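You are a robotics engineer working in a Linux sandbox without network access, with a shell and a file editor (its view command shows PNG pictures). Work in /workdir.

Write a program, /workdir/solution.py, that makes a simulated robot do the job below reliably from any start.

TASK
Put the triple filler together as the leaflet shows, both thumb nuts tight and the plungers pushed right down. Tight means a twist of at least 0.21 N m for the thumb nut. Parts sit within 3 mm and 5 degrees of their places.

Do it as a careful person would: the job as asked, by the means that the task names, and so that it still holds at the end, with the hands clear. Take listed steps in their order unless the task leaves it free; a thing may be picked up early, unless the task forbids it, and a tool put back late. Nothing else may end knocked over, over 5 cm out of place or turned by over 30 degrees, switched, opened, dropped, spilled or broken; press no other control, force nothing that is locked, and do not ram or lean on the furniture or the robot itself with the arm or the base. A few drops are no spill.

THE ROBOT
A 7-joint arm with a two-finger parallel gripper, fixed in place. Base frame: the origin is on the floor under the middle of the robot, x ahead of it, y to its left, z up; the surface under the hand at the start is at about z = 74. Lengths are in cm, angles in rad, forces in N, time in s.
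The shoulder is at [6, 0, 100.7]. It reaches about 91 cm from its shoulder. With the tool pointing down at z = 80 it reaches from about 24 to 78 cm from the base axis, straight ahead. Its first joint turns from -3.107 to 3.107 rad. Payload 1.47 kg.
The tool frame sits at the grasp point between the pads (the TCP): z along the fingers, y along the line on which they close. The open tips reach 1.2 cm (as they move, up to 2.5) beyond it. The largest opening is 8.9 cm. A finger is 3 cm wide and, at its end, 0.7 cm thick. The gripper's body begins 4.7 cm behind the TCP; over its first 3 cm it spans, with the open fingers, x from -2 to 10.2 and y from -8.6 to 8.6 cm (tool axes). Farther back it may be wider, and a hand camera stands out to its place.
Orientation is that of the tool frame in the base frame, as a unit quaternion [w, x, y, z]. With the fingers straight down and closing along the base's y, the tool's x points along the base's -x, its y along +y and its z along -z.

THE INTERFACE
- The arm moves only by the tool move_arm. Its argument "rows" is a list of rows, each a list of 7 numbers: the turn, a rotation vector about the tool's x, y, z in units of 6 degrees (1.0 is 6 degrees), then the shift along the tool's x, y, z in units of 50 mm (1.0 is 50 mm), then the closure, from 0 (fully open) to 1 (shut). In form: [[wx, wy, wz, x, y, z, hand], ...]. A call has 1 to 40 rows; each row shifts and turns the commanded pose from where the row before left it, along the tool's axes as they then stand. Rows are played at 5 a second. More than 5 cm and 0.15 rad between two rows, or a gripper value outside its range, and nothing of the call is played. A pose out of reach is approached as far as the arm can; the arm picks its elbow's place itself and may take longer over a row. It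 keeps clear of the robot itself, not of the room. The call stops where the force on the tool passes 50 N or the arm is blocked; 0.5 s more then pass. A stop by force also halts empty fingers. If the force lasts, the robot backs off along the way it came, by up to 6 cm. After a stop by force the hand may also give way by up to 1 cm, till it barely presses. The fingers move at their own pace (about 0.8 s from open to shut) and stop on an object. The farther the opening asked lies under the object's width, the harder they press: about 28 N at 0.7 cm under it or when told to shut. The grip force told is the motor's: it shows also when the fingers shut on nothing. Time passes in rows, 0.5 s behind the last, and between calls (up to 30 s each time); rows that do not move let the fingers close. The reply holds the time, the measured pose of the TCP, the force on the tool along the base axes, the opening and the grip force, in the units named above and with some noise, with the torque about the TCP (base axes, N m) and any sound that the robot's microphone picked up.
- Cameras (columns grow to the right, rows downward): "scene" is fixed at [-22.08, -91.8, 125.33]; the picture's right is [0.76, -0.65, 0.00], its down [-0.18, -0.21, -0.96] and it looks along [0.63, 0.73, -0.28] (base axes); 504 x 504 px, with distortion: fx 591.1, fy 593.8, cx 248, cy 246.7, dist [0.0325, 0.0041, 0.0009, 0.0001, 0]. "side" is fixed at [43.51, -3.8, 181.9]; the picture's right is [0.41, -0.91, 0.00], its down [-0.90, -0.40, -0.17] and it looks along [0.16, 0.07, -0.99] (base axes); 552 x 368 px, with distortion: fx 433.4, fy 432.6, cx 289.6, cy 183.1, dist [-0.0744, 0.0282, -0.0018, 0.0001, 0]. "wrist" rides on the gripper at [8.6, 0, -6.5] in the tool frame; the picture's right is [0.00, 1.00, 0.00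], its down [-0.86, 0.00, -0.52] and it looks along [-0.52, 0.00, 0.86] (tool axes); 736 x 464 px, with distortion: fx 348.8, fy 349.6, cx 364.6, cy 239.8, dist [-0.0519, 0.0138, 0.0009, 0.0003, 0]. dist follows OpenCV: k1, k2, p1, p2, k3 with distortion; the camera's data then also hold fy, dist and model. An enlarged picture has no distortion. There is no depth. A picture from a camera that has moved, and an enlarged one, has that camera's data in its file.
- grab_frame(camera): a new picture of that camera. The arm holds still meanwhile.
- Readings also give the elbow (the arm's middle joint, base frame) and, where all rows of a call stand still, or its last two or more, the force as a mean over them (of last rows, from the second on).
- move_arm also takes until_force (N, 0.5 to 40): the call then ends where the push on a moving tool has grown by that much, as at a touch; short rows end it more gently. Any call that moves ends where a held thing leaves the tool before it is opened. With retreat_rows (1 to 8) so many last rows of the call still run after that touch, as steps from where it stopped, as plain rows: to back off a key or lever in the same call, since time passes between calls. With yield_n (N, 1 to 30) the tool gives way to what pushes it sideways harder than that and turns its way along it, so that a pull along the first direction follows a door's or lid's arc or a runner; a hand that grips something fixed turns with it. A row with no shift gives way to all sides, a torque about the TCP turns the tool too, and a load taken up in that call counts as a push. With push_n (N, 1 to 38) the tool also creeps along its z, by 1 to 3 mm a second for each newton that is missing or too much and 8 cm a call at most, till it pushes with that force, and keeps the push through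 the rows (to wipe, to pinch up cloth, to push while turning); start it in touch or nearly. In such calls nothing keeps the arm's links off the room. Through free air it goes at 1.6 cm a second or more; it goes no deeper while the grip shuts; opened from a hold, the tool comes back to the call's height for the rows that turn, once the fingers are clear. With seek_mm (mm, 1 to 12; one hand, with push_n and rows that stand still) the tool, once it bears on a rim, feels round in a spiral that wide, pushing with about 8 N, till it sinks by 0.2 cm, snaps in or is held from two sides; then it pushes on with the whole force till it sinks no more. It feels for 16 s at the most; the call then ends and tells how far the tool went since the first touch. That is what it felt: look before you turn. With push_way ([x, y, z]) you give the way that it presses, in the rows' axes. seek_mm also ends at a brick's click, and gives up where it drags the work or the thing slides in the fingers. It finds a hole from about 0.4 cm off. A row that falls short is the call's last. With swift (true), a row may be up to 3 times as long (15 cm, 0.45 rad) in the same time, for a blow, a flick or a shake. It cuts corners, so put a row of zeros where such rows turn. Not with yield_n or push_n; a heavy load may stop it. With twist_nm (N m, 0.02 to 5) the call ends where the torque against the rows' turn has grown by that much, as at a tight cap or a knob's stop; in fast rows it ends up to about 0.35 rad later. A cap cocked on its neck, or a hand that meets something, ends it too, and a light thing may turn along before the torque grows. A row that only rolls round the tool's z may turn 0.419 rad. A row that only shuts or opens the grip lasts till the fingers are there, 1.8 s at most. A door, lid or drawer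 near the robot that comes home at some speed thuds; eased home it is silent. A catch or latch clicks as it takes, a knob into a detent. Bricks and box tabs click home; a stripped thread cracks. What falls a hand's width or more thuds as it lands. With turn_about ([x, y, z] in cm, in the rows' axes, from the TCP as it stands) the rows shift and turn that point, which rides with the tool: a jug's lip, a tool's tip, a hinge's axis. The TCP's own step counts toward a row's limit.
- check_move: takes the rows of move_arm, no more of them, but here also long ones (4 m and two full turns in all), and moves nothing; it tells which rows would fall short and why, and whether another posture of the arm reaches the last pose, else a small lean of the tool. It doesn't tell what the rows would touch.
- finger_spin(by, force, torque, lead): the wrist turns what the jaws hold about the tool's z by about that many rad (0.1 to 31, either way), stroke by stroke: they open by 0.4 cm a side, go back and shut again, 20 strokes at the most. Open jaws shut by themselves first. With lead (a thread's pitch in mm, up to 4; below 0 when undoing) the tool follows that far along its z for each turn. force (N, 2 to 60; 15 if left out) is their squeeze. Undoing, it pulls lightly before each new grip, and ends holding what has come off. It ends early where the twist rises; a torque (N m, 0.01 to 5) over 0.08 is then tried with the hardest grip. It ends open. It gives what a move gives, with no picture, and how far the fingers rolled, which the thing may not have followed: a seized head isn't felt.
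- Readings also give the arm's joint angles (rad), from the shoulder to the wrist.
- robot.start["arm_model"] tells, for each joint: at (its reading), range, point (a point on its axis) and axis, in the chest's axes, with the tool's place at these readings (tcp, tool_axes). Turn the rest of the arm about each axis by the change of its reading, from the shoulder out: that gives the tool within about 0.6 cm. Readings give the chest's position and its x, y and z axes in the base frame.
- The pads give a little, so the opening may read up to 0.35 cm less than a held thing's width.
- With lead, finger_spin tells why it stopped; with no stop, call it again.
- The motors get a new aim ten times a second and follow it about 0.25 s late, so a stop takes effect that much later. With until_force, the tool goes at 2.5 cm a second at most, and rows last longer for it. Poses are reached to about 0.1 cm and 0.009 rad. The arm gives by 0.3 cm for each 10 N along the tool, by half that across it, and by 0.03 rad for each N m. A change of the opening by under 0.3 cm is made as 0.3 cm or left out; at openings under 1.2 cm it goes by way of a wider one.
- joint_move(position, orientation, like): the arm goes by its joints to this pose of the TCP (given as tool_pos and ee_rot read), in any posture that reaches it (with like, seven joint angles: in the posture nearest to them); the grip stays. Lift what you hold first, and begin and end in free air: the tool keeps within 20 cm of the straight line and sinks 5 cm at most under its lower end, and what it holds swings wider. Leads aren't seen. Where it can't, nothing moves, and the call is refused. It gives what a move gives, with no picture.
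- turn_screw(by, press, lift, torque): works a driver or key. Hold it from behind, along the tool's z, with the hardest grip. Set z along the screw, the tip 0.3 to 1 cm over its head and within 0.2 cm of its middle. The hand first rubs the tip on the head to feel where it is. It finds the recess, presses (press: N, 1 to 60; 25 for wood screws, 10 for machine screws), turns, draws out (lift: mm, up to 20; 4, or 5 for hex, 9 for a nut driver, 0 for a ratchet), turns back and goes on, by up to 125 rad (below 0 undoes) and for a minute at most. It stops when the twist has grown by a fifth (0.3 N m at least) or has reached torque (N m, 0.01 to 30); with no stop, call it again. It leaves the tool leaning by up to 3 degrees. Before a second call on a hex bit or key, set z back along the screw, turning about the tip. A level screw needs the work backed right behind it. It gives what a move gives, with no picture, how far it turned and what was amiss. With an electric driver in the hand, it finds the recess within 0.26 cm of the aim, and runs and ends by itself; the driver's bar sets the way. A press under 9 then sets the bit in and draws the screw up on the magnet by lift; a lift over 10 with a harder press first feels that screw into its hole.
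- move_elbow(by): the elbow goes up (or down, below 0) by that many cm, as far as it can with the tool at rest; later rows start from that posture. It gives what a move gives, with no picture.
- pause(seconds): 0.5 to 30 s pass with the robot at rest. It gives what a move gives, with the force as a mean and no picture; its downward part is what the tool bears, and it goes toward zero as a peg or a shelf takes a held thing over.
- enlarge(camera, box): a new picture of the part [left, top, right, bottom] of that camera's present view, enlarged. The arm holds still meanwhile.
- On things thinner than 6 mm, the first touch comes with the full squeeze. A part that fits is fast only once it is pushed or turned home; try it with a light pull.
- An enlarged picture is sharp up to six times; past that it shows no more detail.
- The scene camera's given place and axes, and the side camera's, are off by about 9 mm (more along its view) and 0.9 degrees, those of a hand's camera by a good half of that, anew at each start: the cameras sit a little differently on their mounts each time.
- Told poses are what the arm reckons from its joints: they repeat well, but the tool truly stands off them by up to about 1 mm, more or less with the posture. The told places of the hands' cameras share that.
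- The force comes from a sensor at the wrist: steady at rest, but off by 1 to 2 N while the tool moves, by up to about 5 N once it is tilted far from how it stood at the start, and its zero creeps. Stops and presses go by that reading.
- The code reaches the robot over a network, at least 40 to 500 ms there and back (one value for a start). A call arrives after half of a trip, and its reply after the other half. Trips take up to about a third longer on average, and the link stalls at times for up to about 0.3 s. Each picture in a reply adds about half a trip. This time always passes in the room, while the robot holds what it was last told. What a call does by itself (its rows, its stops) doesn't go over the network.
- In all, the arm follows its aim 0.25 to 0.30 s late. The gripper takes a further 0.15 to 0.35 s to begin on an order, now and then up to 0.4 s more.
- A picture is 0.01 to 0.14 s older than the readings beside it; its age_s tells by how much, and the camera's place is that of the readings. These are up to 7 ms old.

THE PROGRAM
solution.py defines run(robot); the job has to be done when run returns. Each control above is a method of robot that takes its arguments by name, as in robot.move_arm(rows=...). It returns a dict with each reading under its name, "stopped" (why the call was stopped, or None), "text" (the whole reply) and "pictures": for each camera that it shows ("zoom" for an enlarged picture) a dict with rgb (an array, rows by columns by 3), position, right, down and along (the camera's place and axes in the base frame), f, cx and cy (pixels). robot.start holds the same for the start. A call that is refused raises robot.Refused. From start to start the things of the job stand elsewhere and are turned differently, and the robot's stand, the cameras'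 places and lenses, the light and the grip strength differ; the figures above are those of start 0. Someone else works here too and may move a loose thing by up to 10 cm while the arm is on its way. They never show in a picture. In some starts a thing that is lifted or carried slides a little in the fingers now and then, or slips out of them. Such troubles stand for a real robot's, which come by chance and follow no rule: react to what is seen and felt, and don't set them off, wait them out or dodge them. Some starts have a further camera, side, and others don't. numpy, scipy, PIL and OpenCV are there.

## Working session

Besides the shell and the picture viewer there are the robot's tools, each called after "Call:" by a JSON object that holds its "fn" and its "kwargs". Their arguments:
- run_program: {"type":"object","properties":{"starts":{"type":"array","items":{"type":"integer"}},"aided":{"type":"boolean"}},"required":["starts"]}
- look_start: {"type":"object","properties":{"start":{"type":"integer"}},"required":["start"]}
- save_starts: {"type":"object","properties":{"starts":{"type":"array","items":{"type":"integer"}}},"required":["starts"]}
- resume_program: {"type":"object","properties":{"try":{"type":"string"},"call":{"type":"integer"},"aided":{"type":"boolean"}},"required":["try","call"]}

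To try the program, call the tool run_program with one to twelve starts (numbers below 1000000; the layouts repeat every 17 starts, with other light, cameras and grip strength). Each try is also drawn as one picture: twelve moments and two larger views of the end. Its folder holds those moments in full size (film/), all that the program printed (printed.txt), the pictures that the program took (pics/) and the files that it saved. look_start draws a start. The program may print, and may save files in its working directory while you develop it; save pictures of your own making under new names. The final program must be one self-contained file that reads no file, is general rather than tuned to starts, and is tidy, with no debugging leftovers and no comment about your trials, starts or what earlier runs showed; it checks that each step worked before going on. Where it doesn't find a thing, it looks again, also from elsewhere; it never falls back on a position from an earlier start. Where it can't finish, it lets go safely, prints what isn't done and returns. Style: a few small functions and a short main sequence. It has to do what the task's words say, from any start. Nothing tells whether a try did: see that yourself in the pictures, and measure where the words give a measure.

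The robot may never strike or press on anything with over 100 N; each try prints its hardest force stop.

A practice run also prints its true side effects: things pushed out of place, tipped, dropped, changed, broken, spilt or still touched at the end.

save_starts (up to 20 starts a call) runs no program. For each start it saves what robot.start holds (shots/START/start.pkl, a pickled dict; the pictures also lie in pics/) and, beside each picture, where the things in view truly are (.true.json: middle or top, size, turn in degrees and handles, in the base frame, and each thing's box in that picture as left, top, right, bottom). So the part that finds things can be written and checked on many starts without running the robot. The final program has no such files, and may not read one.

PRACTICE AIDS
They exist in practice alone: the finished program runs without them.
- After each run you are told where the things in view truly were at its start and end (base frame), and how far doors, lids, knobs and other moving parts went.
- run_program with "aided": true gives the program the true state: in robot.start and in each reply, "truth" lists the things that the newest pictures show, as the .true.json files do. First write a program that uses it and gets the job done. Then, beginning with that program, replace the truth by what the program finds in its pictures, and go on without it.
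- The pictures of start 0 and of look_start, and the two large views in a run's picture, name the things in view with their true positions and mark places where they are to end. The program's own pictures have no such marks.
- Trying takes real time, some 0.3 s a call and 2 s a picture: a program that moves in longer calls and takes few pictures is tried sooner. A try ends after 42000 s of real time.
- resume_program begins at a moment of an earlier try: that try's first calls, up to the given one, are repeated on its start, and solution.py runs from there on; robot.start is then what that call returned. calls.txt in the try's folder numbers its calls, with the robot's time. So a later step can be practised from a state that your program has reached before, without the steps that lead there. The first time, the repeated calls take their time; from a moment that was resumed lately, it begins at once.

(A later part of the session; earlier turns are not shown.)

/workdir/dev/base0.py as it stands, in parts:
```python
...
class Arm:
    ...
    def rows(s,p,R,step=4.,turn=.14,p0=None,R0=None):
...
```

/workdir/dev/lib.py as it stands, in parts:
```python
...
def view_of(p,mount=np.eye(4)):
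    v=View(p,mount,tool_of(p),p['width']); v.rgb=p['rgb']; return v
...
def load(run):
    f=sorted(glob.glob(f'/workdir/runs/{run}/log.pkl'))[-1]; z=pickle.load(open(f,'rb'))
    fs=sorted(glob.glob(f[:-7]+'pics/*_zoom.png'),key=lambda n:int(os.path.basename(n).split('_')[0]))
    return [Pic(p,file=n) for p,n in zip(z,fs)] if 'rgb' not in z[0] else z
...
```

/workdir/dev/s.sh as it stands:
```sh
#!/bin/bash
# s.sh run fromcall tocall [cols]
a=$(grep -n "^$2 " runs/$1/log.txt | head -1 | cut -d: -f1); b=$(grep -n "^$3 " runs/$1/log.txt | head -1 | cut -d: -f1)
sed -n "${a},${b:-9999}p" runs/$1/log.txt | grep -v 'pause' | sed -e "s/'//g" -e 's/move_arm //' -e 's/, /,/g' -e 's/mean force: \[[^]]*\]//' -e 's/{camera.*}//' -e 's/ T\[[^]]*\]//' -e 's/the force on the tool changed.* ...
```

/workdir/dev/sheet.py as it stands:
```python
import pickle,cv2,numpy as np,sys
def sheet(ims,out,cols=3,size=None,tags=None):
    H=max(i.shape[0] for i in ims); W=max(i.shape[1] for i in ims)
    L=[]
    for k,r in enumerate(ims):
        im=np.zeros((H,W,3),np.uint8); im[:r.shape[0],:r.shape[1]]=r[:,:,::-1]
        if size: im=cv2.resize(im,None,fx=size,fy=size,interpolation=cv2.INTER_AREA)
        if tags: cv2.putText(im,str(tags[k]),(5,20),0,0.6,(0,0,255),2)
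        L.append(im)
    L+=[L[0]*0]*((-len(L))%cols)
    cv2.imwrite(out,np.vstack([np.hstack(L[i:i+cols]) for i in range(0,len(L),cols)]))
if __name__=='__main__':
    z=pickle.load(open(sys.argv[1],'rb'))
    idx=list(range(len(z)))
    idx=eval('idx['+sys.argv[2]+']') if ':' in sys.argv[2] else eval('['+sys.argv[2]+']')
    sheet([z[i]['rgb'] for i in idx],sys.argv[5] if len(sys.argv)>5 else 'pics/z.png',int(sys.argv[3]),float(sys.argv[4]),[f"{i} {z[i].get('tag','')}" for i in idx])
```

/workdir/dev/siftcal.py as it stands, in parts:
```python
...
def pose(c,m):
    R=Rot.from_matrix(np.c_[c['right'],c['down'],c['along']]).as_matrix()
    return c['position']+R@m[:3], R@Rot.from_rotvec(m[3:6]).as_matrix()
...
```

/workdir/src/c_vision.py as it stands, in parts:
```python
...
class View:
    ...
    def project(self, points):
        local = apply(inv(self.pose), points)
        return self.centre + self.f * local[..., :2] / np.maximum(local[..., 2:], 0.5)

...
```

Call:
{"fn": "run_program", "kwargs": {"starts": [61,62,63,64,65,66,67,68], "aided": true}}

```text
start 61: the program ran to its end; ended at 1517 s after 625 calls; force stops 0; side effects: none; picture: runs/043_start61/film.png
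truly, at the start (base frame, cm): filler stand middle [52.0, -6.7, 81.1], turned 140.0 degrees; filler nozzle middle [69.8, 6.3, 76.0], turned 156.0 degrees; filler barrel middle [79.2, -27.8, 77.0], turned -13.0 degrees; filler plunger middle [63.5, 35.3, 78.2], turned -162.0 degrees; filler nozzle middle [77.1, 37.6, 76.0], turned 164.0 degrees; filler barrel middle [61.3, -37.7, 77.0], turned -64.0 degrees; filler plunger middle [64.6, 21.0, 78.8], turned -101.0 degrees; filler nozzle middle [82.9, 23.4, 76.0], turned 158.0 degrees; filler barrel middle [48.5, -29.5, 77.0], turned 178.0 degrees; filler plunger middle [63.5, 15.1, 78.8], turned -101.0 degrees; clamp plate middle [71.7, -23.8, 75.9], turned -91.0 degrees; thumb nut middle [74.1, 12.5, 74.7], turned 99.0 degrees; thumb nut middle [73.3, -2.2, 74.7], turned -18.0 degrees
truly, at the end (base frame, cm): filler stand middle [52.0, -6.7, 81.1], turned 140.0 degrees; filler nozzle middle [55.8, -9.9, 79.0], turned 142.0 degrees; filler barrel middle [52.0, -6.7, 82.9], turned 1.0 degrees; filler plunger middle [63.5, 35.3, 78.2], turned -162.0 degrees; filler nozzle middle [48.2, -3.4, 79.0], turned -142.0 degrees; filler barrel middle [48.2, -3.4, 82.9], turned -16.0 degrees; filler plunger middle [64.6, 21.0, 78.8], turned -101.0 degrees; filler nozzle middle [52.0, -6.6, 79.0], turned 130.0 degrees; filler barrel middle [55.8, -9.9, 82.9], turned -144.0 degrees; filler plunger middle [63.5, 15.1, 78.8], turned -101.0 degrees; clamp plate middle [47.7, -11.9, 75.1], turned -40.0 degrees; thumb nut middle [74.1, 12.5, 74.7], turned 99.0 degrees; thumb nut middle [73.3, -2.2, 74.7], turned -18.0 degrees
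Setback: injected drop
Setback: injected drop
Setback: injected drop
Setback: injected drop
Setback: injected drop
Setback: the fingers missed the clamp plate
Setback: stopped in row 4: the held thing left the tool
Setback: no clamp plate was found that the hand can take
Setback: no clamp plate was found that the hand can take
Setback: no clamp plate was found that the hand can take
Setback: no clamp plate was found that the hand can take
Setback: no clamp plate was found that the hand can take
Setback: no clamp plate was found that the hand can take
Setback: no clamp plate was found that the hand can take
Setback: no clamp plate was found that the hand can take
Setback: no clamp plate was found that the hand can take
Setback: no clamp plate was found that the hand can take
Setback: no clamp plate was found that the hand can take
Setback: no clamp plate was found that the hand can take
Not done: laying the clamp plate on, screwing the thumb nuts tight, pushing the plungers in
cpu 1429 s, 278 pics, 312 MB

start 62: the program ran to its end; ended at 1982 s after 613 calls; force stops 0; side effects: none; picture: runs/043_start62/film.png
truly, at the start (base frame, cm): filler stand middle [63.5, 0.0, 81.1], turned -90.0 degrees; filler nozzle middle [81.7, 32.3, 76.0], turned -59.0 degrees; filler barrel middle [41.5, -25.6, 77.0], turned 82.0 degrees; filler plunger middle [54.1, 30.2, 78.2], turned -96.0 degrees; filler nozzle middle [42.3, 11.8, 76.0], turned 125.0 degrees; filler barrel middle [58.7, -25.6, 77.0], turned -174.0 degrees; filler plunger middle [57.1, 23.7, 78.2], turned 66.0 degrees; filler nozzle middle [65.5, 15.8, 76.0], turned -2.0 degrees; filler barrel middle [55.3, -17.3, 77.0], turned 108.0 degrees; filler plunger middle [70.0, 21.0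, 78.8], turned -90.0 degrees; clamp plate middle [74.3, -27.6, 75.9], turned -97.0 degrees; thumb nut middle [78.4, 1.1, 74.7], turned 6.0 degrees; thumb nut middle [76.0, -4.4, 74.7], turned -159.0 degrees
truly, at the end (base frame, cm): filler stand middle [63.5, 0.0, 81.1], turned -90.0 degrees; filler nozzle middle [63.5, 4.9, 79.0], turned 72.0 degrees; filler barrel middle [63.5, 4.9, 82.9], turned -177.0 degrees; filler plunger middle [63.5, 4.9, 85.3], turned -66.0 degrees; filler nozzle middle [63.5, 0.0, 79.0], turned -107.0 degrees; filler barrel middle [63.5, 0.1, 82.9], turned -83.0 degrees; filler plunger middle [63.6, -5.0, 85.3], turned -20.0 degrees; filler nozzle middle [63.5, -5.0, 79.0], turned -19.0 degrees; filler barrel middle [63.6, -5.0, 82.9], turned 87.0 degrees; filler plunger middle [63.5, 0.1, 85.3], turned -42.0 degrees; clamp plate middle [63.4, 0.0, 86.2], turned -90.0 degrees; thumb nut middle [63.5, 9.8, 87.2], turned 173.0 degrees; thumb nut middle [63.5, -9.8, 87.3], turned -119.0 degrees; plate rest middle [74.3, -27.6, 74.8], turned -97.0 degrees
Setback: the nozzle is not where it was
Setback: injected drop
Setback: injected drop
Setback: injected drop
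Setback: injected drop
The filler is assembled.
cpu 366 s, 171 pics, 298 MB

start 63: the program ran to its end; ended at 1572 s after 548 calls; force stops 0; side effects: none; picture: runs/043_start63/film.png
truly, at the start (base frame, cm): filler stand middle [63.5, -5.0, 81.1], turned -90.0 degrees; filler nozzle middle [52.3, 30.5, 76.0], turned -166.0 degrees; filler barrel middle [45.6, -33.1, 77.0], turned -110.0 degrees; filler plunger middle [44.5, 25.5, 78.2], turned -119.0 degrees; filler nozzle middle [52.5, 3.2, 76.0], turned -113.0 degrees; filler barrel middle [52.6, -42.1, 77.0], turned -175.0 degrees; filler plunger middle [44.0, 10.5, 78.2], turned -138.0 degrees; filler nozzle middle [79.4, 15.2, 76.0], turned -92.0 degrees; filler barrel middle [80.0, -13.3, 77.0], turned 27.0 degrees; filler plunger middle [54.2, 14.0, 78.2], turned -174.0 degrees; clamp plate middle [71.2, -30.9, 75.9], turned -89.0 degrees; thumb nut middle [76.3, -3.9, 74.7], turned 124.0 degrees; thumb nut middle [73.7, -15.1, 74.7], turned 59.0 degrees; filler rack middle [66.5, 22.0, 75.7], turned -90.0 degrees
truly, at the end (base frame, cm): filler stand middle [63.5, -5.0, 81.1], turned -90.0 degrees; filler nozzle middle [63.5, 0.0, 79.0], turned 107.0 degrees; filler barrel middle [63.6, -5.0, 82.9], turned -137.0 degrees; filler plunger middle [63.6, -5.0, 85.3], turned 137.0 degrees; filler nozzle middle [63.6, -10.0, 79.0], turned -152.0 degrees; filler barrel middle [63.5, -0.1, 82.9], turned 168.0 degrees; filler plunger middle [63.6, -9.9, 85.3], turned 149.0 degrees; filler nozzle middle [63.5, -5.0, 79.0], turned -124.0 degrees; filler barrel middle [63.6, -9.9, 82.9], turned -4.0 degrees; filler plunger middle [63.5, 0.0, 85.3], turned -128.0 degrees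; clamp plate middle [63.4, -5.0, 86.2], turned -90.0 degrees; thumb nut middle [63.5, -14.8, 87.3], turned -130.0 degrees; thumb nut middle [63.5, 4.8, 87.2], turned -129.0 degrees; plate rest middle [71.2, -30.9, 74.8], turned -89.0 degrees
Setback: stopped in row 4: the held thing left the tool
Setback: stopped in row 7: the held thing left the tool
Setback: injected drop
The filler is assembled.
cpu 144 s, 143 pics, 302 MB

start 64: the program ran to its end; ended at 2524 s after 956 calls; force stops 0; side effects: none; picture: runs/043_start64/film.png
truly, at the start (base frame, cm): filler stand middle [57.6, -2.0, 81.1], turned 166.0 degrees; filler nozzle middle [55.6, 13.6, 76.0], turned 164.0 degrees; filler barrel middle [51.3, -30.8, 77.0], turned 49.0 degrees; filler plunger middle [44.7, 11.5, 78.2], turned -61.0 degrees; filler nozzle middle [57.2, 31.0, 76.0], turned -122.0 degrees; filler barrel middle [54.2, -21.9, 77.0], turned -103.0 degrees; filler plunger middle [72.2, 18.8, 78.8], turned -85.0 degrees; filler nozzle middle [85.8, 17.3, 76.0], turned 110.0 degrees; filler barrel middle [57.3, -42.9, 77.0], turned -38.0 degrees; filler plunger middle [72.7, 12.8, 78.8], turned -85.0 degrees; clamp plate middle [71.5, -34.2, 75.9], turned -67.0 degrees; thumb nut middle [77.6, 2.4, 74.7], turned 20.0 degrees; thumb nut middle [69.8, -20.0, 74.7], turned -98.0 degrees; plate rest middle [71.5, -34.2, 74.8], turned -67.0 degrees
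truly, at the end (base frame, cm): filler stand middle [57.6, -2.0, 81.1], turned 166.0 degrees; filler nozzle middle [62.5, -3.3, 79.0], turned 149.0 degrees; filler barrel middle [57.7, -2.1, 82.9], turned 85.0 degrees; filler plunger middle [62.4, -3.3, 85.3], turned -70.0 degrees; filler nozzle middle [57.6, -2.1, 79.0], turned -130.0 degrees; filler barrel middle [62.5, -3.3, 82.9], turned -48.0 degrees; filler plunger middle [52.8, -0.9, 85.3], turned -98.0 degrees; filler nozzle middle [52.8, -0.9, 79.0], turned -106.0 degrees; filler barrel middle [52.8, -0.9, 82.9], turned -13.0 degrees; filler plunger middle [57.6, -2.1, 85.3], turned -93.0 degrees; clamp plate middle [57.5, -2.1, 86.2], turned -14.0 degrees; thumb nut middle [67.1, -4.3, 87.3], turned -157.0 degrees; thumb nut middle [48.0, 0.3, 87.2], turned 72.0 degrees; filler rack middle [68.7, 18.5, 75.7], turned -85.0 degrees
Setback: the nozzle is not where it was
Setback: no nozzle was found that the hand can take
Setback: no nozzle was found that the hand can take
Setback: no nozzle was found that the hand can take
Setback: no nozzle was found that the hand can take
Setback: no nozzle was found that the hand can take
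Setback: no nozzle was found that the hand can take
Setback: no nozzle was found that the hand can take
Setback: no nozzle was found that the hand can take
Setback: no nozzle was found that the hand can take
Setback: no nozzle was found that the hand can take
Setback: injected drop
Setback: injected drop
Setback: injected drop
Setback: injected drop
Setback: injected drop
Setback: injected drop
Setback: injected drop
The filler is assembled.
cpu 1070 s, 348 pics, 314 MB

start 65: the program ran to its end; ended at 1458 s after 471 calls; force stops 0; side effects: none; picture: runs/043_start65/film.png
truly, at the start (base frame, cm): filler stand middle [54.5, -6.7, 81.1], turned -145.0 degrees; filler nozzle middle [85.9, 21.8, 76.0], turned -108.0 degrees; filler barrel middle [83.6, -38.1, 77.0], turned -146.0 degrees; filler plunger middle [68.7, 30.9, 78.2], turned 92.0 degrees; filler nozzle middle [46.0, 26.6, 76.0], turned 41.0 degrees; filler barrel middle [51.5, -44.1, 77.0], turned -63.0 degrees; filler plunger middle [70.0, 23.1, 78.8], turned 150.0 degrees; filler nozzle middle [44.6, 11.4, 76.0], turned 0.0 degrees; filler barrel middle [58.4, -49.8, 77.0], turned -30.0 degrees; filler plunger middle [73.0, 2.3, 78.2], turned 89.0 degrees; clamp plate middle [72.5, -35.5, 75.9], turned -92.0 degrees; thumb nut middle [72.9, -6.4, 74.7], turned -68.0 degrees; thumb nut middle [72.2, -19.9, 74.7], turned -118.0 degrees; plate rest middle [72.5, -35.5, 74.8], turned -92.0 degrees
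truly, at the end (base frame, cm): filler stand middle [54.5, -6.7, 81.1], turned -145.0 degrees; filler nozzle middle [58.6, -3.8, 79.0], turned -88.0 degrees; filler barrel middle [54.5, -6.8, 82.9], turned 133.0 degrees; filler plunger middle [58.7, -3.7, 85.3], turned 76.0 degrees; filler nozzle middle [54.5, -6.7, 79.0], turned 24.0 degrees; filler barrel middle [50.5, -9.6, 82.9], turned -25.0 degrees; filler plunger middle [54.6, -6.7, 85.3], turned 133.0 degrees; filler nozzle middle [50.5, -9.6, 79.0], turned -137.0 degrees; filler barrel middle [58.6, -3.8, 82.9], turned 32.0 degrees; filler plunger middle [50.5, -9.6, 85.3], turned 87.0 degrees; clamp plate middle [54.5, -6.6, 86.2], turned 35.0 degrees; thumb nut middle [46.5, -12.4, 87.3], turned 94.0 degrees; thumb nut middle [62.5, -1.1, 87.2], turned 54.0 degrees; filler rack middle [66.5, 17.0, 75.7], turned -90.0 degrees
Setback: the nozzle is not where it was
The filler is assembled.
cpu 187 s, 114 pics, 297 MB

start 66: the program ran to its end; ended at 1318 s after 579 calls; force stops 0; side effects: none; picture: runs/043_start66/film.png
truly, at the start (base frame, cm): filler stand middle [53.8, -11.4, 81.1], turned 180.0 degrees; filler nozzle middle [53.3, 16.7, 76.0], turned -153.0 degrees; filler barrel middle [76.0, -14.8, 77.0], turned 145.0 degrees; filler plunger middle [70.6, 31.4, 78.8], turned -91.0 degrees; filler nozzle middle [76.8, 2.2, 76.0], turned -16.0 degrees; filler barrel middle [60.6, -37.4, 77.0], turned 59.0 degrees; filler plunger middle [46.0, 11.7, 78.2], turned -91.0 degrees; filler nozzle middle [59.2, -0.7, 76.0], turned 21.0 degrees; filler barrel middle [43.7, -32.2, 77.0], turned -112.0 degrees; filler plunger middle [62.3, 9.5, 78.2], turned 15.0 degrees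; clamp plate middle [70.3, -36.0, 75.9], turned -97.0 degrees; thumb nut middle [66.4, -1.4, 74.7], turned 80.0 degrees; thumb nut middle [77.9, -6.0, 74.7], turned -102.0 degrees; filler rack middle [67.0, 25.5, 75.7], turned -91.0 degrees
truly, at the end (base frame, cm): filler stand middle [53.8, -11.4, 81.1], turned 180.0 degrees; filler nozzle middle [58.8, -11.5, 79.0], turned 150.0 degrees; filler barrel middle [48.9, -11.4, 82.9], turned 134.0 degrees; filler plunger middle [70.6, 31.4, 78.8], turned -91.0 degrees; filler nozzle middle [53.9, -11.5, 79.0], turned -71.0 degrees; filler barrel middle [58.9, -11.5, 82.9], turned 83.0 degrees; filler plunger middle [46.0, 11.7, 78.2], turned -91.0 degrees; filler nozzle middle [48.9, -11.4, 79.0], turned -2.0 degrees; filler barrel middle [53.8, -11.5, 82.9], turned -44.0 degrees; filler plunger middle [62.3, 9.5, 78.2], turned 15.0 degrees; clamp plate middle [54.9, -20.3, 74.3], turned 2.0 degrees; thumb nut middle [66.4, -1.4, 74.7], turned 80.0 degrees; thumb nut middle [77.9, -6.0, 74.7], turned -102.0 degrees
Setback: the nozzle is not where it was
Setback: injected drop
Setback: injected drop
Setback: injected drop
Setback: no clamp plate was found that the hand can take
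Setback: no clamp plate was found that the hand can take
Setback: no clamp plate was found that the hand can take
Setback: no clamp plate was found that the hand can take
Setback: no clamp plate was found that the hand can take
Setback: no clamp plate was found that the hand can take
Setback: no clamp plate was found that the hand can take
Setback: no clamp plate was found that the hand can take
Setback: no clamp plate was found that the hand can take
Setback: no clamp plate was found that the hand can take
Setback: no clamp plate was found that the hand can take
Setback: no clamp plate was found that the hand can take
Setback: no clamp plate was found that the hand can take
Setback: no clamp plate was found that the hand can take
Not done: laying the clamp plate on, screwing the thumb nuts tight, pushing the plungers in
cpu 1100 s, 263 pics, 309 MB

start 67: the program ran to its end; ended at 1324 s after 423 calls; force stops 0; side effects: none; picture: runs/043_start67/film.png
truly, at the start (base frame, cm): filler stand middle [49.2, -3.4, 81.1], turned 71.0 degrees; filler nozzle middle [56.8, 42.1, 76.0], turned -153.0 degrees; filler barrel middle [64.5, -14.5, 77.0], turned 125.0 degrees; filler plunger middle [54.0, 30.9, 78.2], turned 134.0 degrees; filler nozzle middle [79.0, 8.6, 76.0], turned -130.0 degrees; filler barrel middle [64.1, 5.9, 77.0], turned 84.0 degrees; filler plunger middle [55.4, 24.6, 78.2], turned 125.0 degrees; filler nozzle middle [66.5, -0.8, 76.0], turned 20.0 degrees; filler barrel middle [80.2, -25.4, 77.0], turned -159.0 degrees; filler plunger middle [75.8, 15.6, 78.2], turned -23.0 degrees; clamp plate middle [72.0, -27.3, 75.9], turned -84.0 degrees; thumb nut middle [77.6, 1.6, 74.7], turned -60.0 degrees; thumb nut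 middle [72.2, -8.1, 74.7], turned -53.0 degrees
truly, at the end (base frame, cm): filler stand middle [49.1, -3.4, 81.1], turned 71.0 degrees; filler nozzle middle [50.8, 1.3, 79.0], turned -158.0 degrees; filler barrel middle [49.2, -3.3, 82.9], turned 173.0 degrees; filler plunger middle [50.8, 1.4, 85.3], turned 144.0 degrees; filler nozzle middle [49.2, -3.3, 79.0], turned -122.0 degrees; filler barrel middle [47.5, -8.1, 82.9], turned 99.0 degrees; filler plunger middle [47.5, -8.1, 85.3], turned 146.0 degrees; filler nozzle middle [47.5, -8.1, 79.0], turned 82.0 degrees; filler barrel middle [50.8, 1.3, 82.9], turned -74.0 degrees; filler plunger middle [49.2, -3.3, 85.3], turned 5.0 degrees; clamp plate middle [49.1, -3.3, 86.2], turned 71.0 degrees; thumb nut middle [52.4, 5.9, 87.2], turned 79.0 degrees; thumb nut middle [45.9, -12.6, 87.3], turned 20.0 degrees; plate rest middle [72.0, -27.3, 74.8], turned -84.0 degrees
The filler is assembled.
cpu 91 s, 98 pics, 292 MB

start 68: the program ran to its end; ended at 1306 s after 418 calls; force stops 0; side effects: none; picture: runs/043_start68/film.png
truly, at the start (base frame, cm): filler stand middle [51.6, 6.0, 81.1], turned -87.0 degrees; filler nozzle middle [65.9, -0.4, 76.0], turned 108.0 degrees; filler barrel middle [55.5, -12.1, 77.0], turned -31.0 degrees; filler plunger middle [55.5, 37.6, 78.2], turned -165.0 degrees; filler nozzle middle [78.1, 21.9, 76.0], turned -96.0 degrees; filler barrel middle [62.4, -7.9, 77.0], turned 117.0 degrees; filler plunger middle [53.1, 23.6, 78.2], turned -132.0 degrees; filler nozzle middle [66.3, 12.4, 76.0], turned 133.0 degrees; filler barrel middle [71.7, -11.6, 77.0], turned -2.0 degrees; filler plunger middle [69.2, 23.4, 78.8], turned -94.0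 degrees; clamp plate middle [71.1, -27.3, 75.9], turned -89.0 degrees; thumb nut middle [77.5, 12.6, 74.7], turned 142.0 degrees; thumb nut middle [78.1, 5.2, 74.7], turned -44.0 degrees; filler rack middle [66.2, 29.7, 75.7], turned -94.0 degrees
truly, at the end (base frame, cm): filler stand middle [51.6, 6.0, 81.1], turned -87.0 degrees; filler nozzle middle [51.8, 1.1, 79.0], turned 37.0 degrees; filler barrel middle [51.6, 6.1, 82.9], turned 14.0 degrees; filler plunger middle [51.4, 10.9, 85.3], turned -133.0 degrees; filler nozzle middle [51.4, 10.9, 79.0], turned -72.0 degrees; filler barrel middle [51.8, 1.1, 82.9], turned 77.0 degrees; filler plunger middle [51.8, 1.1, 85.3], turned 109.0 degrees; filler nozzle middle [51.7, 6.0, 79.0], turned -175.0 degrees; filler barrel middle [51.3, 10.9, 82.9], turned 78.0 degrees; filler plunger middle [51.7, 6.0, 85.3], turned -58.0 degrees; clamp plate middle [51.5, 6.0, 86.2], turned 92.0 degrees; thumb nut middle [51.2, 15.8, 87.2], turned -52.0 degrees; thumb nut middle [52.0, -3.8, 87.3], turned 15.0 degrees; plate rest middle [71.1, -27.3, 74.8], turned -89.0 degrees
The filler is assembled.
cpu 110 s, 98 pics, 298 MB
```

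```bash
cd /workdir && for s in 62 63 64 65 67 68; do echo == $s; grep finger_spin runs/043_start$s/log.txt | tail -3 | sed 's/.* g[0-9.-]* //' | cut -c1-230; done; echo; grep "^#" runs/043_start64/log.txt | sed -n 1,60p | sed 's/\(take_stock\).*\(zzle[^;]*;\).*\(LACKS.*\)/\1 \2 \3/' | cut -c1-330 | grep -v find_stand | head -40
```

```text
== 62
mean force: [-0.31, 0.01, 0.23] | fingers rolled: 3.299 | strokes: 4 | stopped: it turns too hard, or the strokes slip, at about 0.23 N m
mean force: [-0.33, -0.01, 0.06] | fingers rolled: 2.496 | strokes: 4 | stopped: the twist at the wrist rose to the torque asked for
mean force: [-0.16, 0.16, 0.35] | fingers rolled: 0.017 | strokes: 2 | stopped: the twist at the wrist rose to the torque asked for
== 63
mean force: [-0.43, -0.06, 0.69] | fingers rolled: 15.376 | strokes: 7
mean force: [-0.37, -0.12, 0.66] | fingers rolled: 2.409 | strokes: 3 | stopped: the twist at the wrist rose to the torque asked for
mean force: [0.03, 0.08, 0.37] | fingers rolled: 0.873 | strokes: 2 | stopped: the twist at the wrist rose to the torque asked for
== 64
mean force: [-0.22, -0.84, -0.02] | fingers rolled: 9.477 | strokes: 7 | stopped: the twist at the wrist rose to the torque asked for
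mean force: [-0.28, -0.82, 0.11] | fingers rolled: 5.027 | strokes: 6 | stopped: it turns too hard, or the strokes slip, at about 0.27 N m
mean force: [-0.39, -0.84, 0.13] | fingers rolled: 0.017 | strokes: 2 | stopped: the twist at the wrist rose to the torque asked for
== 65
mean force: [-0.43, -0.06, -0.51] | fingers rolled: 9.477 | strokes: 5 | stopped: the twist at the wrist rose to the torque asked for
mean force: [-0.52, -0.11, -0.32] | fingers rolled: 4.625 | strokes: 4 | stopped: it turns too hard, or the strokes slip, at about 0.28 N m
mean force: [-0.54, -0.09, -0.62] | fingers rolled: 0.349 | strokes: 2 | stopped: the twist at the wrist rose to the torque asked for
== 67
mean force: [0.29, -0.5, -0.09] | fingers rolled: 8.587 | strokes: 6 | stopped: the twist at the wrist rose to the torque asked for
mean force: [0.22, -0.37, -0.17] | fingers rolled: 3.508 | strokes: 5 | stopped: the twist at the wrist rose to the torque asked for
mean force: [0.13, -0.57, -0.2] | fingers rolled: 0.384 | strokes: 2 | stopped: the twist at the wrist rose to the torque asked for
== 68
mean force: [-0.41, -0.09, 0.65] | fingers rolled: 2.025 | strokes: 3 | stopped: the twist at the wrist rose to the torque asked for
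mean force: [-0.19, 0.36, 0.58] | fingers rolled: 4.695 | strokes: 5 | stopped: the twist at the wrist rose to the torque asked for
mean force: [0.2, -0.24, 0.5] | fingers rolled: 0.035 | strokes: 2 | stopped: the twist at the wrist rose to the torque asked for

# check_seat  seat(nozzle 5)  ->  None foot 3.54 off 0.27 lean 0.1 fits 0.20
# check_seat  seat(nozzle 0)  ->  None foot 3.51 off 0.23 lean 0.1 fits 0.17
# check_seat  seat(nozzle -5)  ->  None foot 3.13 off 0.28 lean 0.2 fits 0.20
# take_stock zzle 56,14,0.0 l0 q0.85; LACKS 
# >>> pick  nozzle[55.64, 13.54, 76.05] l0.0 h0.0 hold(c0.0 l0) [55.6, 13.5, 78.2, -0.0, -0.0, -4.2]
# look_again  nozzle[55.64, 13.54, 76.05] l0.0 h0.0 -> nozzle[55.62, 13.55, 76.05] l0.0 h0.0 fits 1.19 1.21 1.19 1.21
# >>> insert  seat(nozzle -5)
# as_held nozzle[62.41, -3.24, 82.86] l0.1 h-43.9 [62.4, -3.3, 85.0, -0.0, 0.2, 4.6]  -> 1.16 nozzle[62.41, -3.24, 82.86] l0.1 h-43.9 fits 0.69 0.71 1.25 0.69 0.72
# check_seat  seat(nozzle -5)  ->  3.0 foot 3.10 off 0.06 lean 0.2 fits 1.17
# >>> pick  nozzle[57.21, 30.94, 76.05] l0.0 h0.0 hold(c0.0 l0) [57.2, 30.9, 78.2, -0.0, -0.0, -3.4]
# look_again  nozzle[57.21, 30.94, 76.05] l0.0 h0.0 -> nozzle[57.17, 30.92, 76.05] l0.0 h0.0 fits 1.22 1.24 1.22 1.24
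# >>> insert  seat(nozzle 0)
# as_held nozzle[57.53, -2.08, 82.89] l0.1 h89.0 [57.6, -2.0, 85.0, 0.2, 0.1, 19.2]  -> 1.22 nozzle[57.53, -2.08, 82.89] l0.1 h89.0 fits 1.30 0.75 0.72 0.70 0.69
# check_seat  seat(nozzle 0)  ->  3.0 foot 3.08 off 0.08 lean 0.0 fits 1.19
# >>> pick  nozzle[85.77, 17.21, 76.05] l0.0 h0.0 hold(c1.4 l30) [85.7, 17.2, 78.6, 8.9, -28.7, 5.1]
# !!! look_again the nozzle is not where it was fits 1.19 1.19 0.08 0.10
# !!! pick the nozzle is not where it was 
# check_seat  seat(barrel 0)  ->  None foot 5.99 off 0.01 lean 0.4 fits 0.53
# check_seat  seat(barrel -5)  ->  None foot 6.00 off 0.02 lean 0.1 fits 0.40
# check_seat  seat(nozzle 5)  ->  None foot 3.64 off 0.23 lean 0.3 fits 0.23
# check_seat  seat(nozzle 0)  ->  3.0 foot 3.06 off 0.03 lean 0.5 fits 0.97
# check_seat  seat(nozzle -5)  ->  3.0 foot 3.07 off 0.01 lean 0.6 fits 0.87
# take_stock   ->  flet 93,-9,0.1 l29 q0.82;  nut 78,2,0.0 l0 q1.10; rack 69,18,0.0 l0 q1.09; nger 45,11,0.0 l0 q1.08; late 71,-34,1.6 l0 q1.08;  nut 70,-20,0.2 l0 q1.05; nger 72,19,0.5 l0 q1.02; nger 73,13,0.5 l0 q1.01; rrel 51,-31,0.0 l0 q0.98; rrel 54,-22,0.0 l0 q0.94; rrel 57,-43,0.0 l0 q0.87; rest 71,-34,0.0 l0 q1.00; zzle 
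# check_seat  seat(barrel 0)  ->  None foot 5.99 off 0.09 lean 0.1 fits 0.38
# check_seat  seat(barrel -5)  ->  None foot 5.84 off 0.06 lean 0.4 fits 0.39
# check_seat  seat(nozzle 5)  ->  None foot 2.89 off 0.27 lean 0.0 fits 0.15
# check_seat  seat(nozzle 0)  ->  3.0 foot 3.10 off 0.09 lean 0.5 fits 0.86
# check_seat  seat(nozzle -5)  ->  3.0 foot 3.12 off 0.02 lean 0.3 fits 0.86
# take_stock   ->  flet 93,-9,0.1 l29 q0.82;  nut 78,2,0.0 l0 q1.10; late 71,-34,1.6 l0 q1.08; nger 72,19,0.5 l0 q1.02; nger 73,13,0.5 l0 q1.01; rest 71,-34,0.0 l0 q1.00;  nut 70,-20,0.2 l0 q1.03; rrel 57,-43,0.0 l0 q1.00; nger 45,11,0.0 l0 q0.97; rack 69,18,0.0 l0 q0.96; rrel 51,-31,0.2 l0 q0.86; rrel 54,-22,0.2 l0 q0.84 LACKS 
# check_seat  seat(barrel 0)  ->  None foot 5.91 off 0.02 lean 0.3 fits 0.36
# check_seat  seat(barrel -5)  ->  None foot 6.06 off 0.09 lean 0.6 fits 0.42
# check_seat  seat(nozzle 5)  ->  None foot 2.97 off 0.27 lean 0.1 fits 0.07
# check_seat  seat(nozzle 0)  ->  3.0 foot 3.09 off 0.06 lean 0.1 fits 0.92
# check_seat  seat(nozzle -5)  ->  3.0 foot 3.13 off 0.07 lean 0.4 fits 0.98
# take_stock   ->  flet 93,-9,0.1 l29 q0.82;  nut 70,-20,0.2 l0 q1.19; nger 73,13,0.5 l0 q1.04; rrel 57,-43,0.0 l0 q1.02; rrel 51,-31,0.2 l0 q1.02; nger 72,19,0.5 l0 q1.01; rrel 54,-22,0.2 l0 q1.01; rack 69,18,0.0 l0 q0.99; late 71,-34,1.6 l0 q0.97; nger 45,11,0.0 l0 q0.96;  nut 78,2,0.0 l0 q0.89; rest 71,-34,0.0 l0 q1.00 LACKS 
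# check_seat  seat(barrel 0)  ->  None foot 6.07 off 0.21 lean 0.2 fits 0.30
# check_seat  seat(barrel -5)  ->  None foot 6.30 off 0.23 lean 0.3 fits 0.30
# check_seat  seat(nozzle 5)  ->  None foot 3.19 off 0.43 lean 0.2 fits 0.23
# check_seat  seat(nozzle 0)  ->  3.0 foot 2.96 off 0.10 lean 0.2 fits 0.76
# check_seat  seat(nozzle -5)  ->  3.0 foot 3.15 off 0.04 lean 0.2 fits 0.78
```

```bash
cd /workdir/dev && export OMP_NUM_THREADS=1 OPENBLAS_NUM_THREADS=1 && grep "^# take_stock\|>>>" ../runs/043_start64/log.txt | sed -n 6,26p | python3 -c "
import sys,re
for l in sys.stdin: print(l.strip()[:170] if '>>>' in l else (re.findall(r'(?:zzle|flet)[^;]*',l),l.split('LACKS')[1].strip()))"
python3 - <<'E'
from lib import *
z=load('043_start64'); last=None
for i,p in enumerate(z[:200]):
    t=[(t['centre'],t['tilt']) for t in p['truth'] if t['name']=='filler nozzle' and t['centre'][2]<78]
    if t and t!=last: print(i,p['n'],t); last=t
E
```

```text
# >>> pick  nozzle[85.77, 17.21, 76.05] l0.0 h0.0 hold(c1.4 l30) [85.7, 17.2, 78.6, 8.9, -28.7, 5.1]
(['flet 93,-9,0.1 l29 q0.82', 'zzle 92,18,1.1 l117 q0.72 LACKS \n'], '')
(['flet 93,-9,0.1 l29 q0.82', 'zzle\n'], 'nozzle')
(['flet 93,-9,0.1 l29 q0.82', 'zzle\n'], 'nozzle')
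(['flet 93,-9,0.1 l29 q0.82', 'zzle\n'], 'nozzle')
(['flet 93,-9,0.1 l29 q0.82', 'zzle\n'], 'nozzle')
(['flet 93,-9,0.1 l29 q0.82', 'zzle 92,18,1.0 l116 q0.74 LACKS \n'], '')
(['flet 93,-9,0.1 l29 q0.82', 'zzle\n'], 'nozzle')
(['flet 93,-9,0.1 l29 q0.82', 'zzle\n'], 'nozzle')
(['flet 93,-9,0.1 l29 q0.82', 'zzle\n'], 'nozzle')
(['flet 93,-9,0.1 l29 q0.82', 'zzle\n'], 'nozzle')
(['flet 93,-9,0.1 l29 q0.82', 'zzle 94,18,-0.0 l62 q0.57 LACKS \n'], '')
# >>> draw_nearer  nozzle[93.61, 18.1, 74.93] l62.0 h-169.9
# >>> pick   plate[71.47, -34.27, 75.9] l0.0 h113.3 hold(c3.5 l50) [69.4, -29.5, 77.5, -45.9, -19.8, -41.8]
# >>> set_down
(['flet 93,-9,0.1 l29 q0.82', 'zzle 90,19,0.3 l62 q0.68 LACKS \n'], '')
# >>> pick  nozzle[89.69, 19.38, 75.23] l62.0 h17.0 hold(c1.8 l106 rough) [88.7, 19.5, 77.0, 1.5, -45.0, -11.3]
# >>> set_down
# >>> pick  nozzle[53.01, 32.89, 75.33] l62.0 h125.1 hold(c1.4 l50) [52.0, 34.4, 77.1, -9.9, -6.9, -91.7]
# >>> insert  seat(nozzle 5)
# >>> pick  barrel[54.2, -22.0, 77.0] l0.0 h0.0 hold(c0.0 l0) [54.2, -22.0, 79.0, -0.0, 0.0, -28.1]
0 5 [([55.6, 13.6, 76.0], 0), ([57.2, 31.0, 76.0], 0), ([85.8, 17.3, 76.0], 0)]
19 49 [([55.6, 13.6, 76.1], 1), ([57.2, 31.0, 76.0], 0), ([85.8, 17.3, 76.0], 0)]
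20 52 [([57.2, 31.0, 76.0], 0), ([85.8, 17.3, 76.0], 0)]
24 71 [([57.2, 30.9, 76.1], 1), ([85.8, 17.3, 76.0], 0)]
25 75 [([85.8, 17.3, 76.0], 0)]
28 90 [([92.1, 17.8, 76.0], 117)]
163 327 [([89.6, 19.4, 75.3], 62)]
177 365 [([53.1, 33.0, 75.3], 62)]
```

```bash
cd /workdir/dev && export OMP_NUM_THREADS=1 OPENBLAS_NUM_THREADS=1 && python3 - <<'E'
from lib import *
for s in (62,65,66):
  z=load(f'043_start{s}'); last=None; print(s)
  for i,p in enumerate(z[:45]):
    t=[(t['centre'],t['tilt']) for t in p['truth'] if t['name']=='filler nozzle' and t['centre'][2]<78]
    if t and t!=last: print(i,p['n'],t); last=t
E
./s.sh 043_start64 82 92 170; python3 v.py 043_start64 90,98,99,100,101,102,103,104; cat v.py
```

```text
62
0 5 [([81.7, 32.3, 76.0], 0), ([42.3, 11.8, 76.0], 0), ([65.5, 15.8, 76.0], 0)]
19 49 [([81.7, 32.3, 76.0], 0), ([42.3, 11.8, 76.0], 0), ([65.5, 15.8, 76.1], 0)]
20 52 [([81.7, 32.3, 76.0], 0), ([42.3, 11.8, 76.0], 0)]
23 66 [([81.7, 32.3, 76.0], 0), ([47.6, 17.0, 76.0], 117)]
37 96 [([81.7, 32.3, 76.0], 0), ([47.6, 17.0, 76.0], 116)]
38 106 [([81.7, 32.3, 76.0], 0), ([47.6, 17.4, 76.0], 117)]
65
0 5 [([85.9, 21.8, 76.0], 0), ([46.0, 26.6, 76.0], 0), ([44.6, 11.4, 76.0], 0)]
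18 44 [([85.9, 21.8, 76.0], 0), ([46.0, 26.6, 76.0], 0), ([49.7, 3.8, 76.4], 141)]
32 74 [([85.9, 21.8, 76.0], 0), ([46.0, 26.6, 76.0], 0), ([49.7, 3.8, 76.3], 141)]
33 86 [([85.9, 21.8, 76.0], 0), ([46.0, 26.6, 76.0], 0), ([50.1, 9.0, 76.0], 116)]
35 103 [([85.9, 21.8, 76.0], 0), ([46.0, 26.6, 76.0], 0), ([50.1, 9.0, 75.3], 62)]
36 108 [([85.9, 21.8, 76.0], 0), ([46.0, 26.6, 76.0], 0), ([50.2, 9.0, 75.3], 62)]
37 111 [([85.9, 21.8, 76.0], 0), ([46.0, 26.6, 76.0], 0)]
41 130 [([85.9, 21.8, 76.0], 0), ([46.0, 26.6, 76.1], 1)]
42 133 [([85.9, 21.8, 76.0], 0)]
66
0 5 [([53.3, 16.7, 76.0], 0), ([76.8, 2.2, 76.0], 0), ([59.2, -0.7, 76.0], 0)]
19 49 [([53.3, 16.7, 76.0], 0), ([76.8, 2.2, 76.0], 0), ([59.2, -0.7, 76.1], 0)]
20 52 [([53.3, 16.7, 76.0], 0), ([76.8, 2.2, 76.0], 0)]
24 71 [([53.3, 16.7, 76.0], 0), ([76.8, 2.1, 76.1], 0)]
25 74 [([53.3, 16.7, 76.0], 0)]
28 88 [([49.7, 21.9, 76.0], 180)]
42 119 [([49.7, 21.9, 76.1], 180)]
43 129 [([49.9, 30.0, 76.0], 116)]
44 134 [([50.0, 30.0, 76.0], 116)]
# v.py run call,call.. : draw truth outlines over the pictures
from lib import *
z=load(sys.argv[1]); ns=eval('['+sys.argv[2]+']')
ims=[];tags=[]
for p in z:
    if p['n'] in ns:
        v=view_of(p,p['mount']); th=things_of(p) if p.get('truth') and len(sys.argv)<6 else []
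        ims.append(draw(v,th,th)); tags.append(p['n'])
sheet(ims,'pics/z.png',int(sys.argv[3]) if len(sys.argv)>3 else 1,float(sys.argv[4]) if len(sys.argv)>4 else None,tags)grep: runs/043_start64/log.txt: No such file or directory
grep: runs/043_start64/log.txt: No such file or directory
sed: -e expression #1, char 1: unknown command: ','
```

```bash
cd /workdir && export OMP_NUM_THREADS=1 OPENBLAS_NUM_THREADS=1 && dev/s.sh 043_start64 85 91 170; dev/s.sh 043_start65 39 45 170;  python3 dev/v.py 043_start64 90,94,95,96,97 3 0.7; grep -c "not where it was" runs/0[34]*/printed.txt | awk -F: '{n++; if($2>0)k++} END {print k, n}'
```

```text
85 {11} t180.2 p[57.62,-2.05,100.92] F[-0.3,-0.4,-0.6] w5.08 g0.1 
87 {14,uf6.0} t190.7 p[85.62,17.12,81.99] F[0.6,-0.7,0.1] w5.08 g0.1 
88 {1} t191.6 p[85.73,17.18,82.11] F[0.6,-0.6,-0.1] w5.08 g0.0 
90 enlarge  pic28
# !!! look_again the nozzle is not where it was fits 1.19 1.19 0.08 0.10
# !!! pick the nozzle is not where it was 
91 {14} t196.5 p[84.72,17.01,101.15] F[0.5,-0.5,-0.1] w5.08 g0.1 
39 {1} t88.5 p[49.22,26.03,109.64] F[0.0,0.0,-0.3] w5.08 g0.0 
40 {1} t89.5 p[49.22,26.03,109.64] F[0.0,-0.1,-0.3] w5.08 g0.0 
42 {14,uf6.0} t100.5 p[44.59,11.41,81.6] F[-0.2,0.0,0.0] w5.08 g0.1 
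44 enlarge  pic18
# !!! look_again the nozzle is not where it was fits 0.06 0.05
# !!! pick the nozzle is not where it was 
45 {14} t105.9 p[44.63,11.44,101.0] F[0.0,0.0,-0.4] w5.08 g0.1 
15 55
```

View /workdir/pics/z.png

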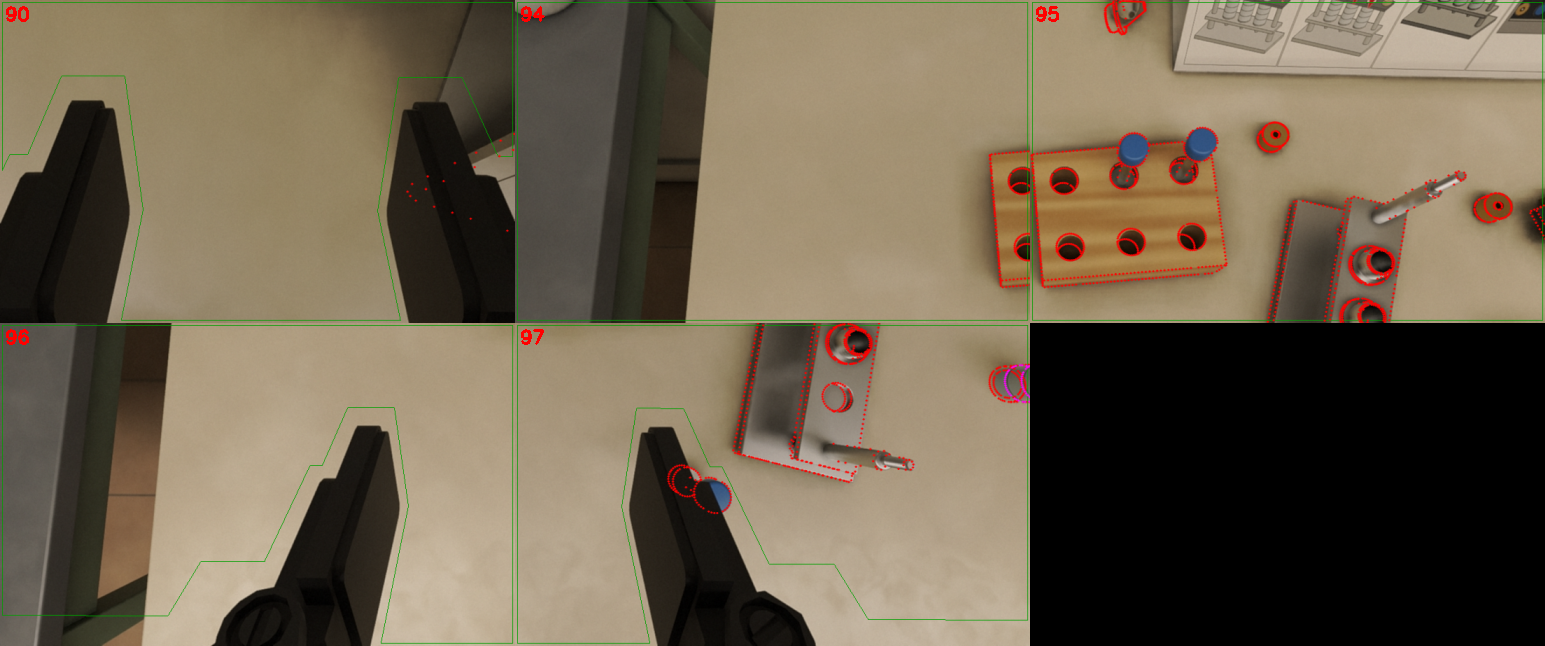

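```bash
cd /workdir && export OMP_NUM_THREADS=1 OPENBLAS_NUM_THREADS=1 && python3 - <<'E'
import glob,re,collections
C=collections.Counter(); N=collections.Counter(); M=collections.Counter(); rows=[]
for f in sorted(glob.glob('runs/0[2-4]*/log.txt')):
    k=None
    for l in open(f):
        m=re.match(r'# >>> pick\s+([a-z ]+)\[',l)
        if m: k=m[1]; N[k]+=1
        if 'held thing left' in l and l[0]!='#' and 'injected' not in l:
            C[k]+=1; rows.append((k[-4:],re.search(r'in row (\d+)',l)[1] if 'in row' in l else '?',re.search(r"'rows': (\d+)",l)[1]))
        if l.startswith('# !!! look_again'): M[k]+=1
print(N,C,M,rows,sep='\n')
E
cd dev; python3 - <<'E'
from lib import *
z=load('043_start64'); ims=[];tags=[]
for p in z[29:89]:
    v=view_of(p,p['mount']); P=np.array([92.1,17.8,76.]); q=v.project(P)
    if -10<q[0]<746 and -30<q[1]<464: ims.append(v.rgb); tags.append(p['n']); print(p['n'],q,v.pose[:3,3])
sheet(ims,'../pics/z.png',3,0.7,tags)
E
```

```text
95 [139.09   8.73] [ 52.27  26.16 119.69]
100 [469.28  58.08] [ 56.27   0.16 119.73]
106 [139.93  12.29] [ 52.28 -25.86 119.72]
170 [711.65  84.26] [ 68.28  18.13 111.74]
171 [35.76 84.03] [ 68.28  18.13 111.74]
176 [263.86 149.31] [ 72.29  -7.87 111.75]Traceback (most recent call last):
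  File "<stdin>", line 9, in <module>
TypeError: 'NoneType' object is not subscriptable
```

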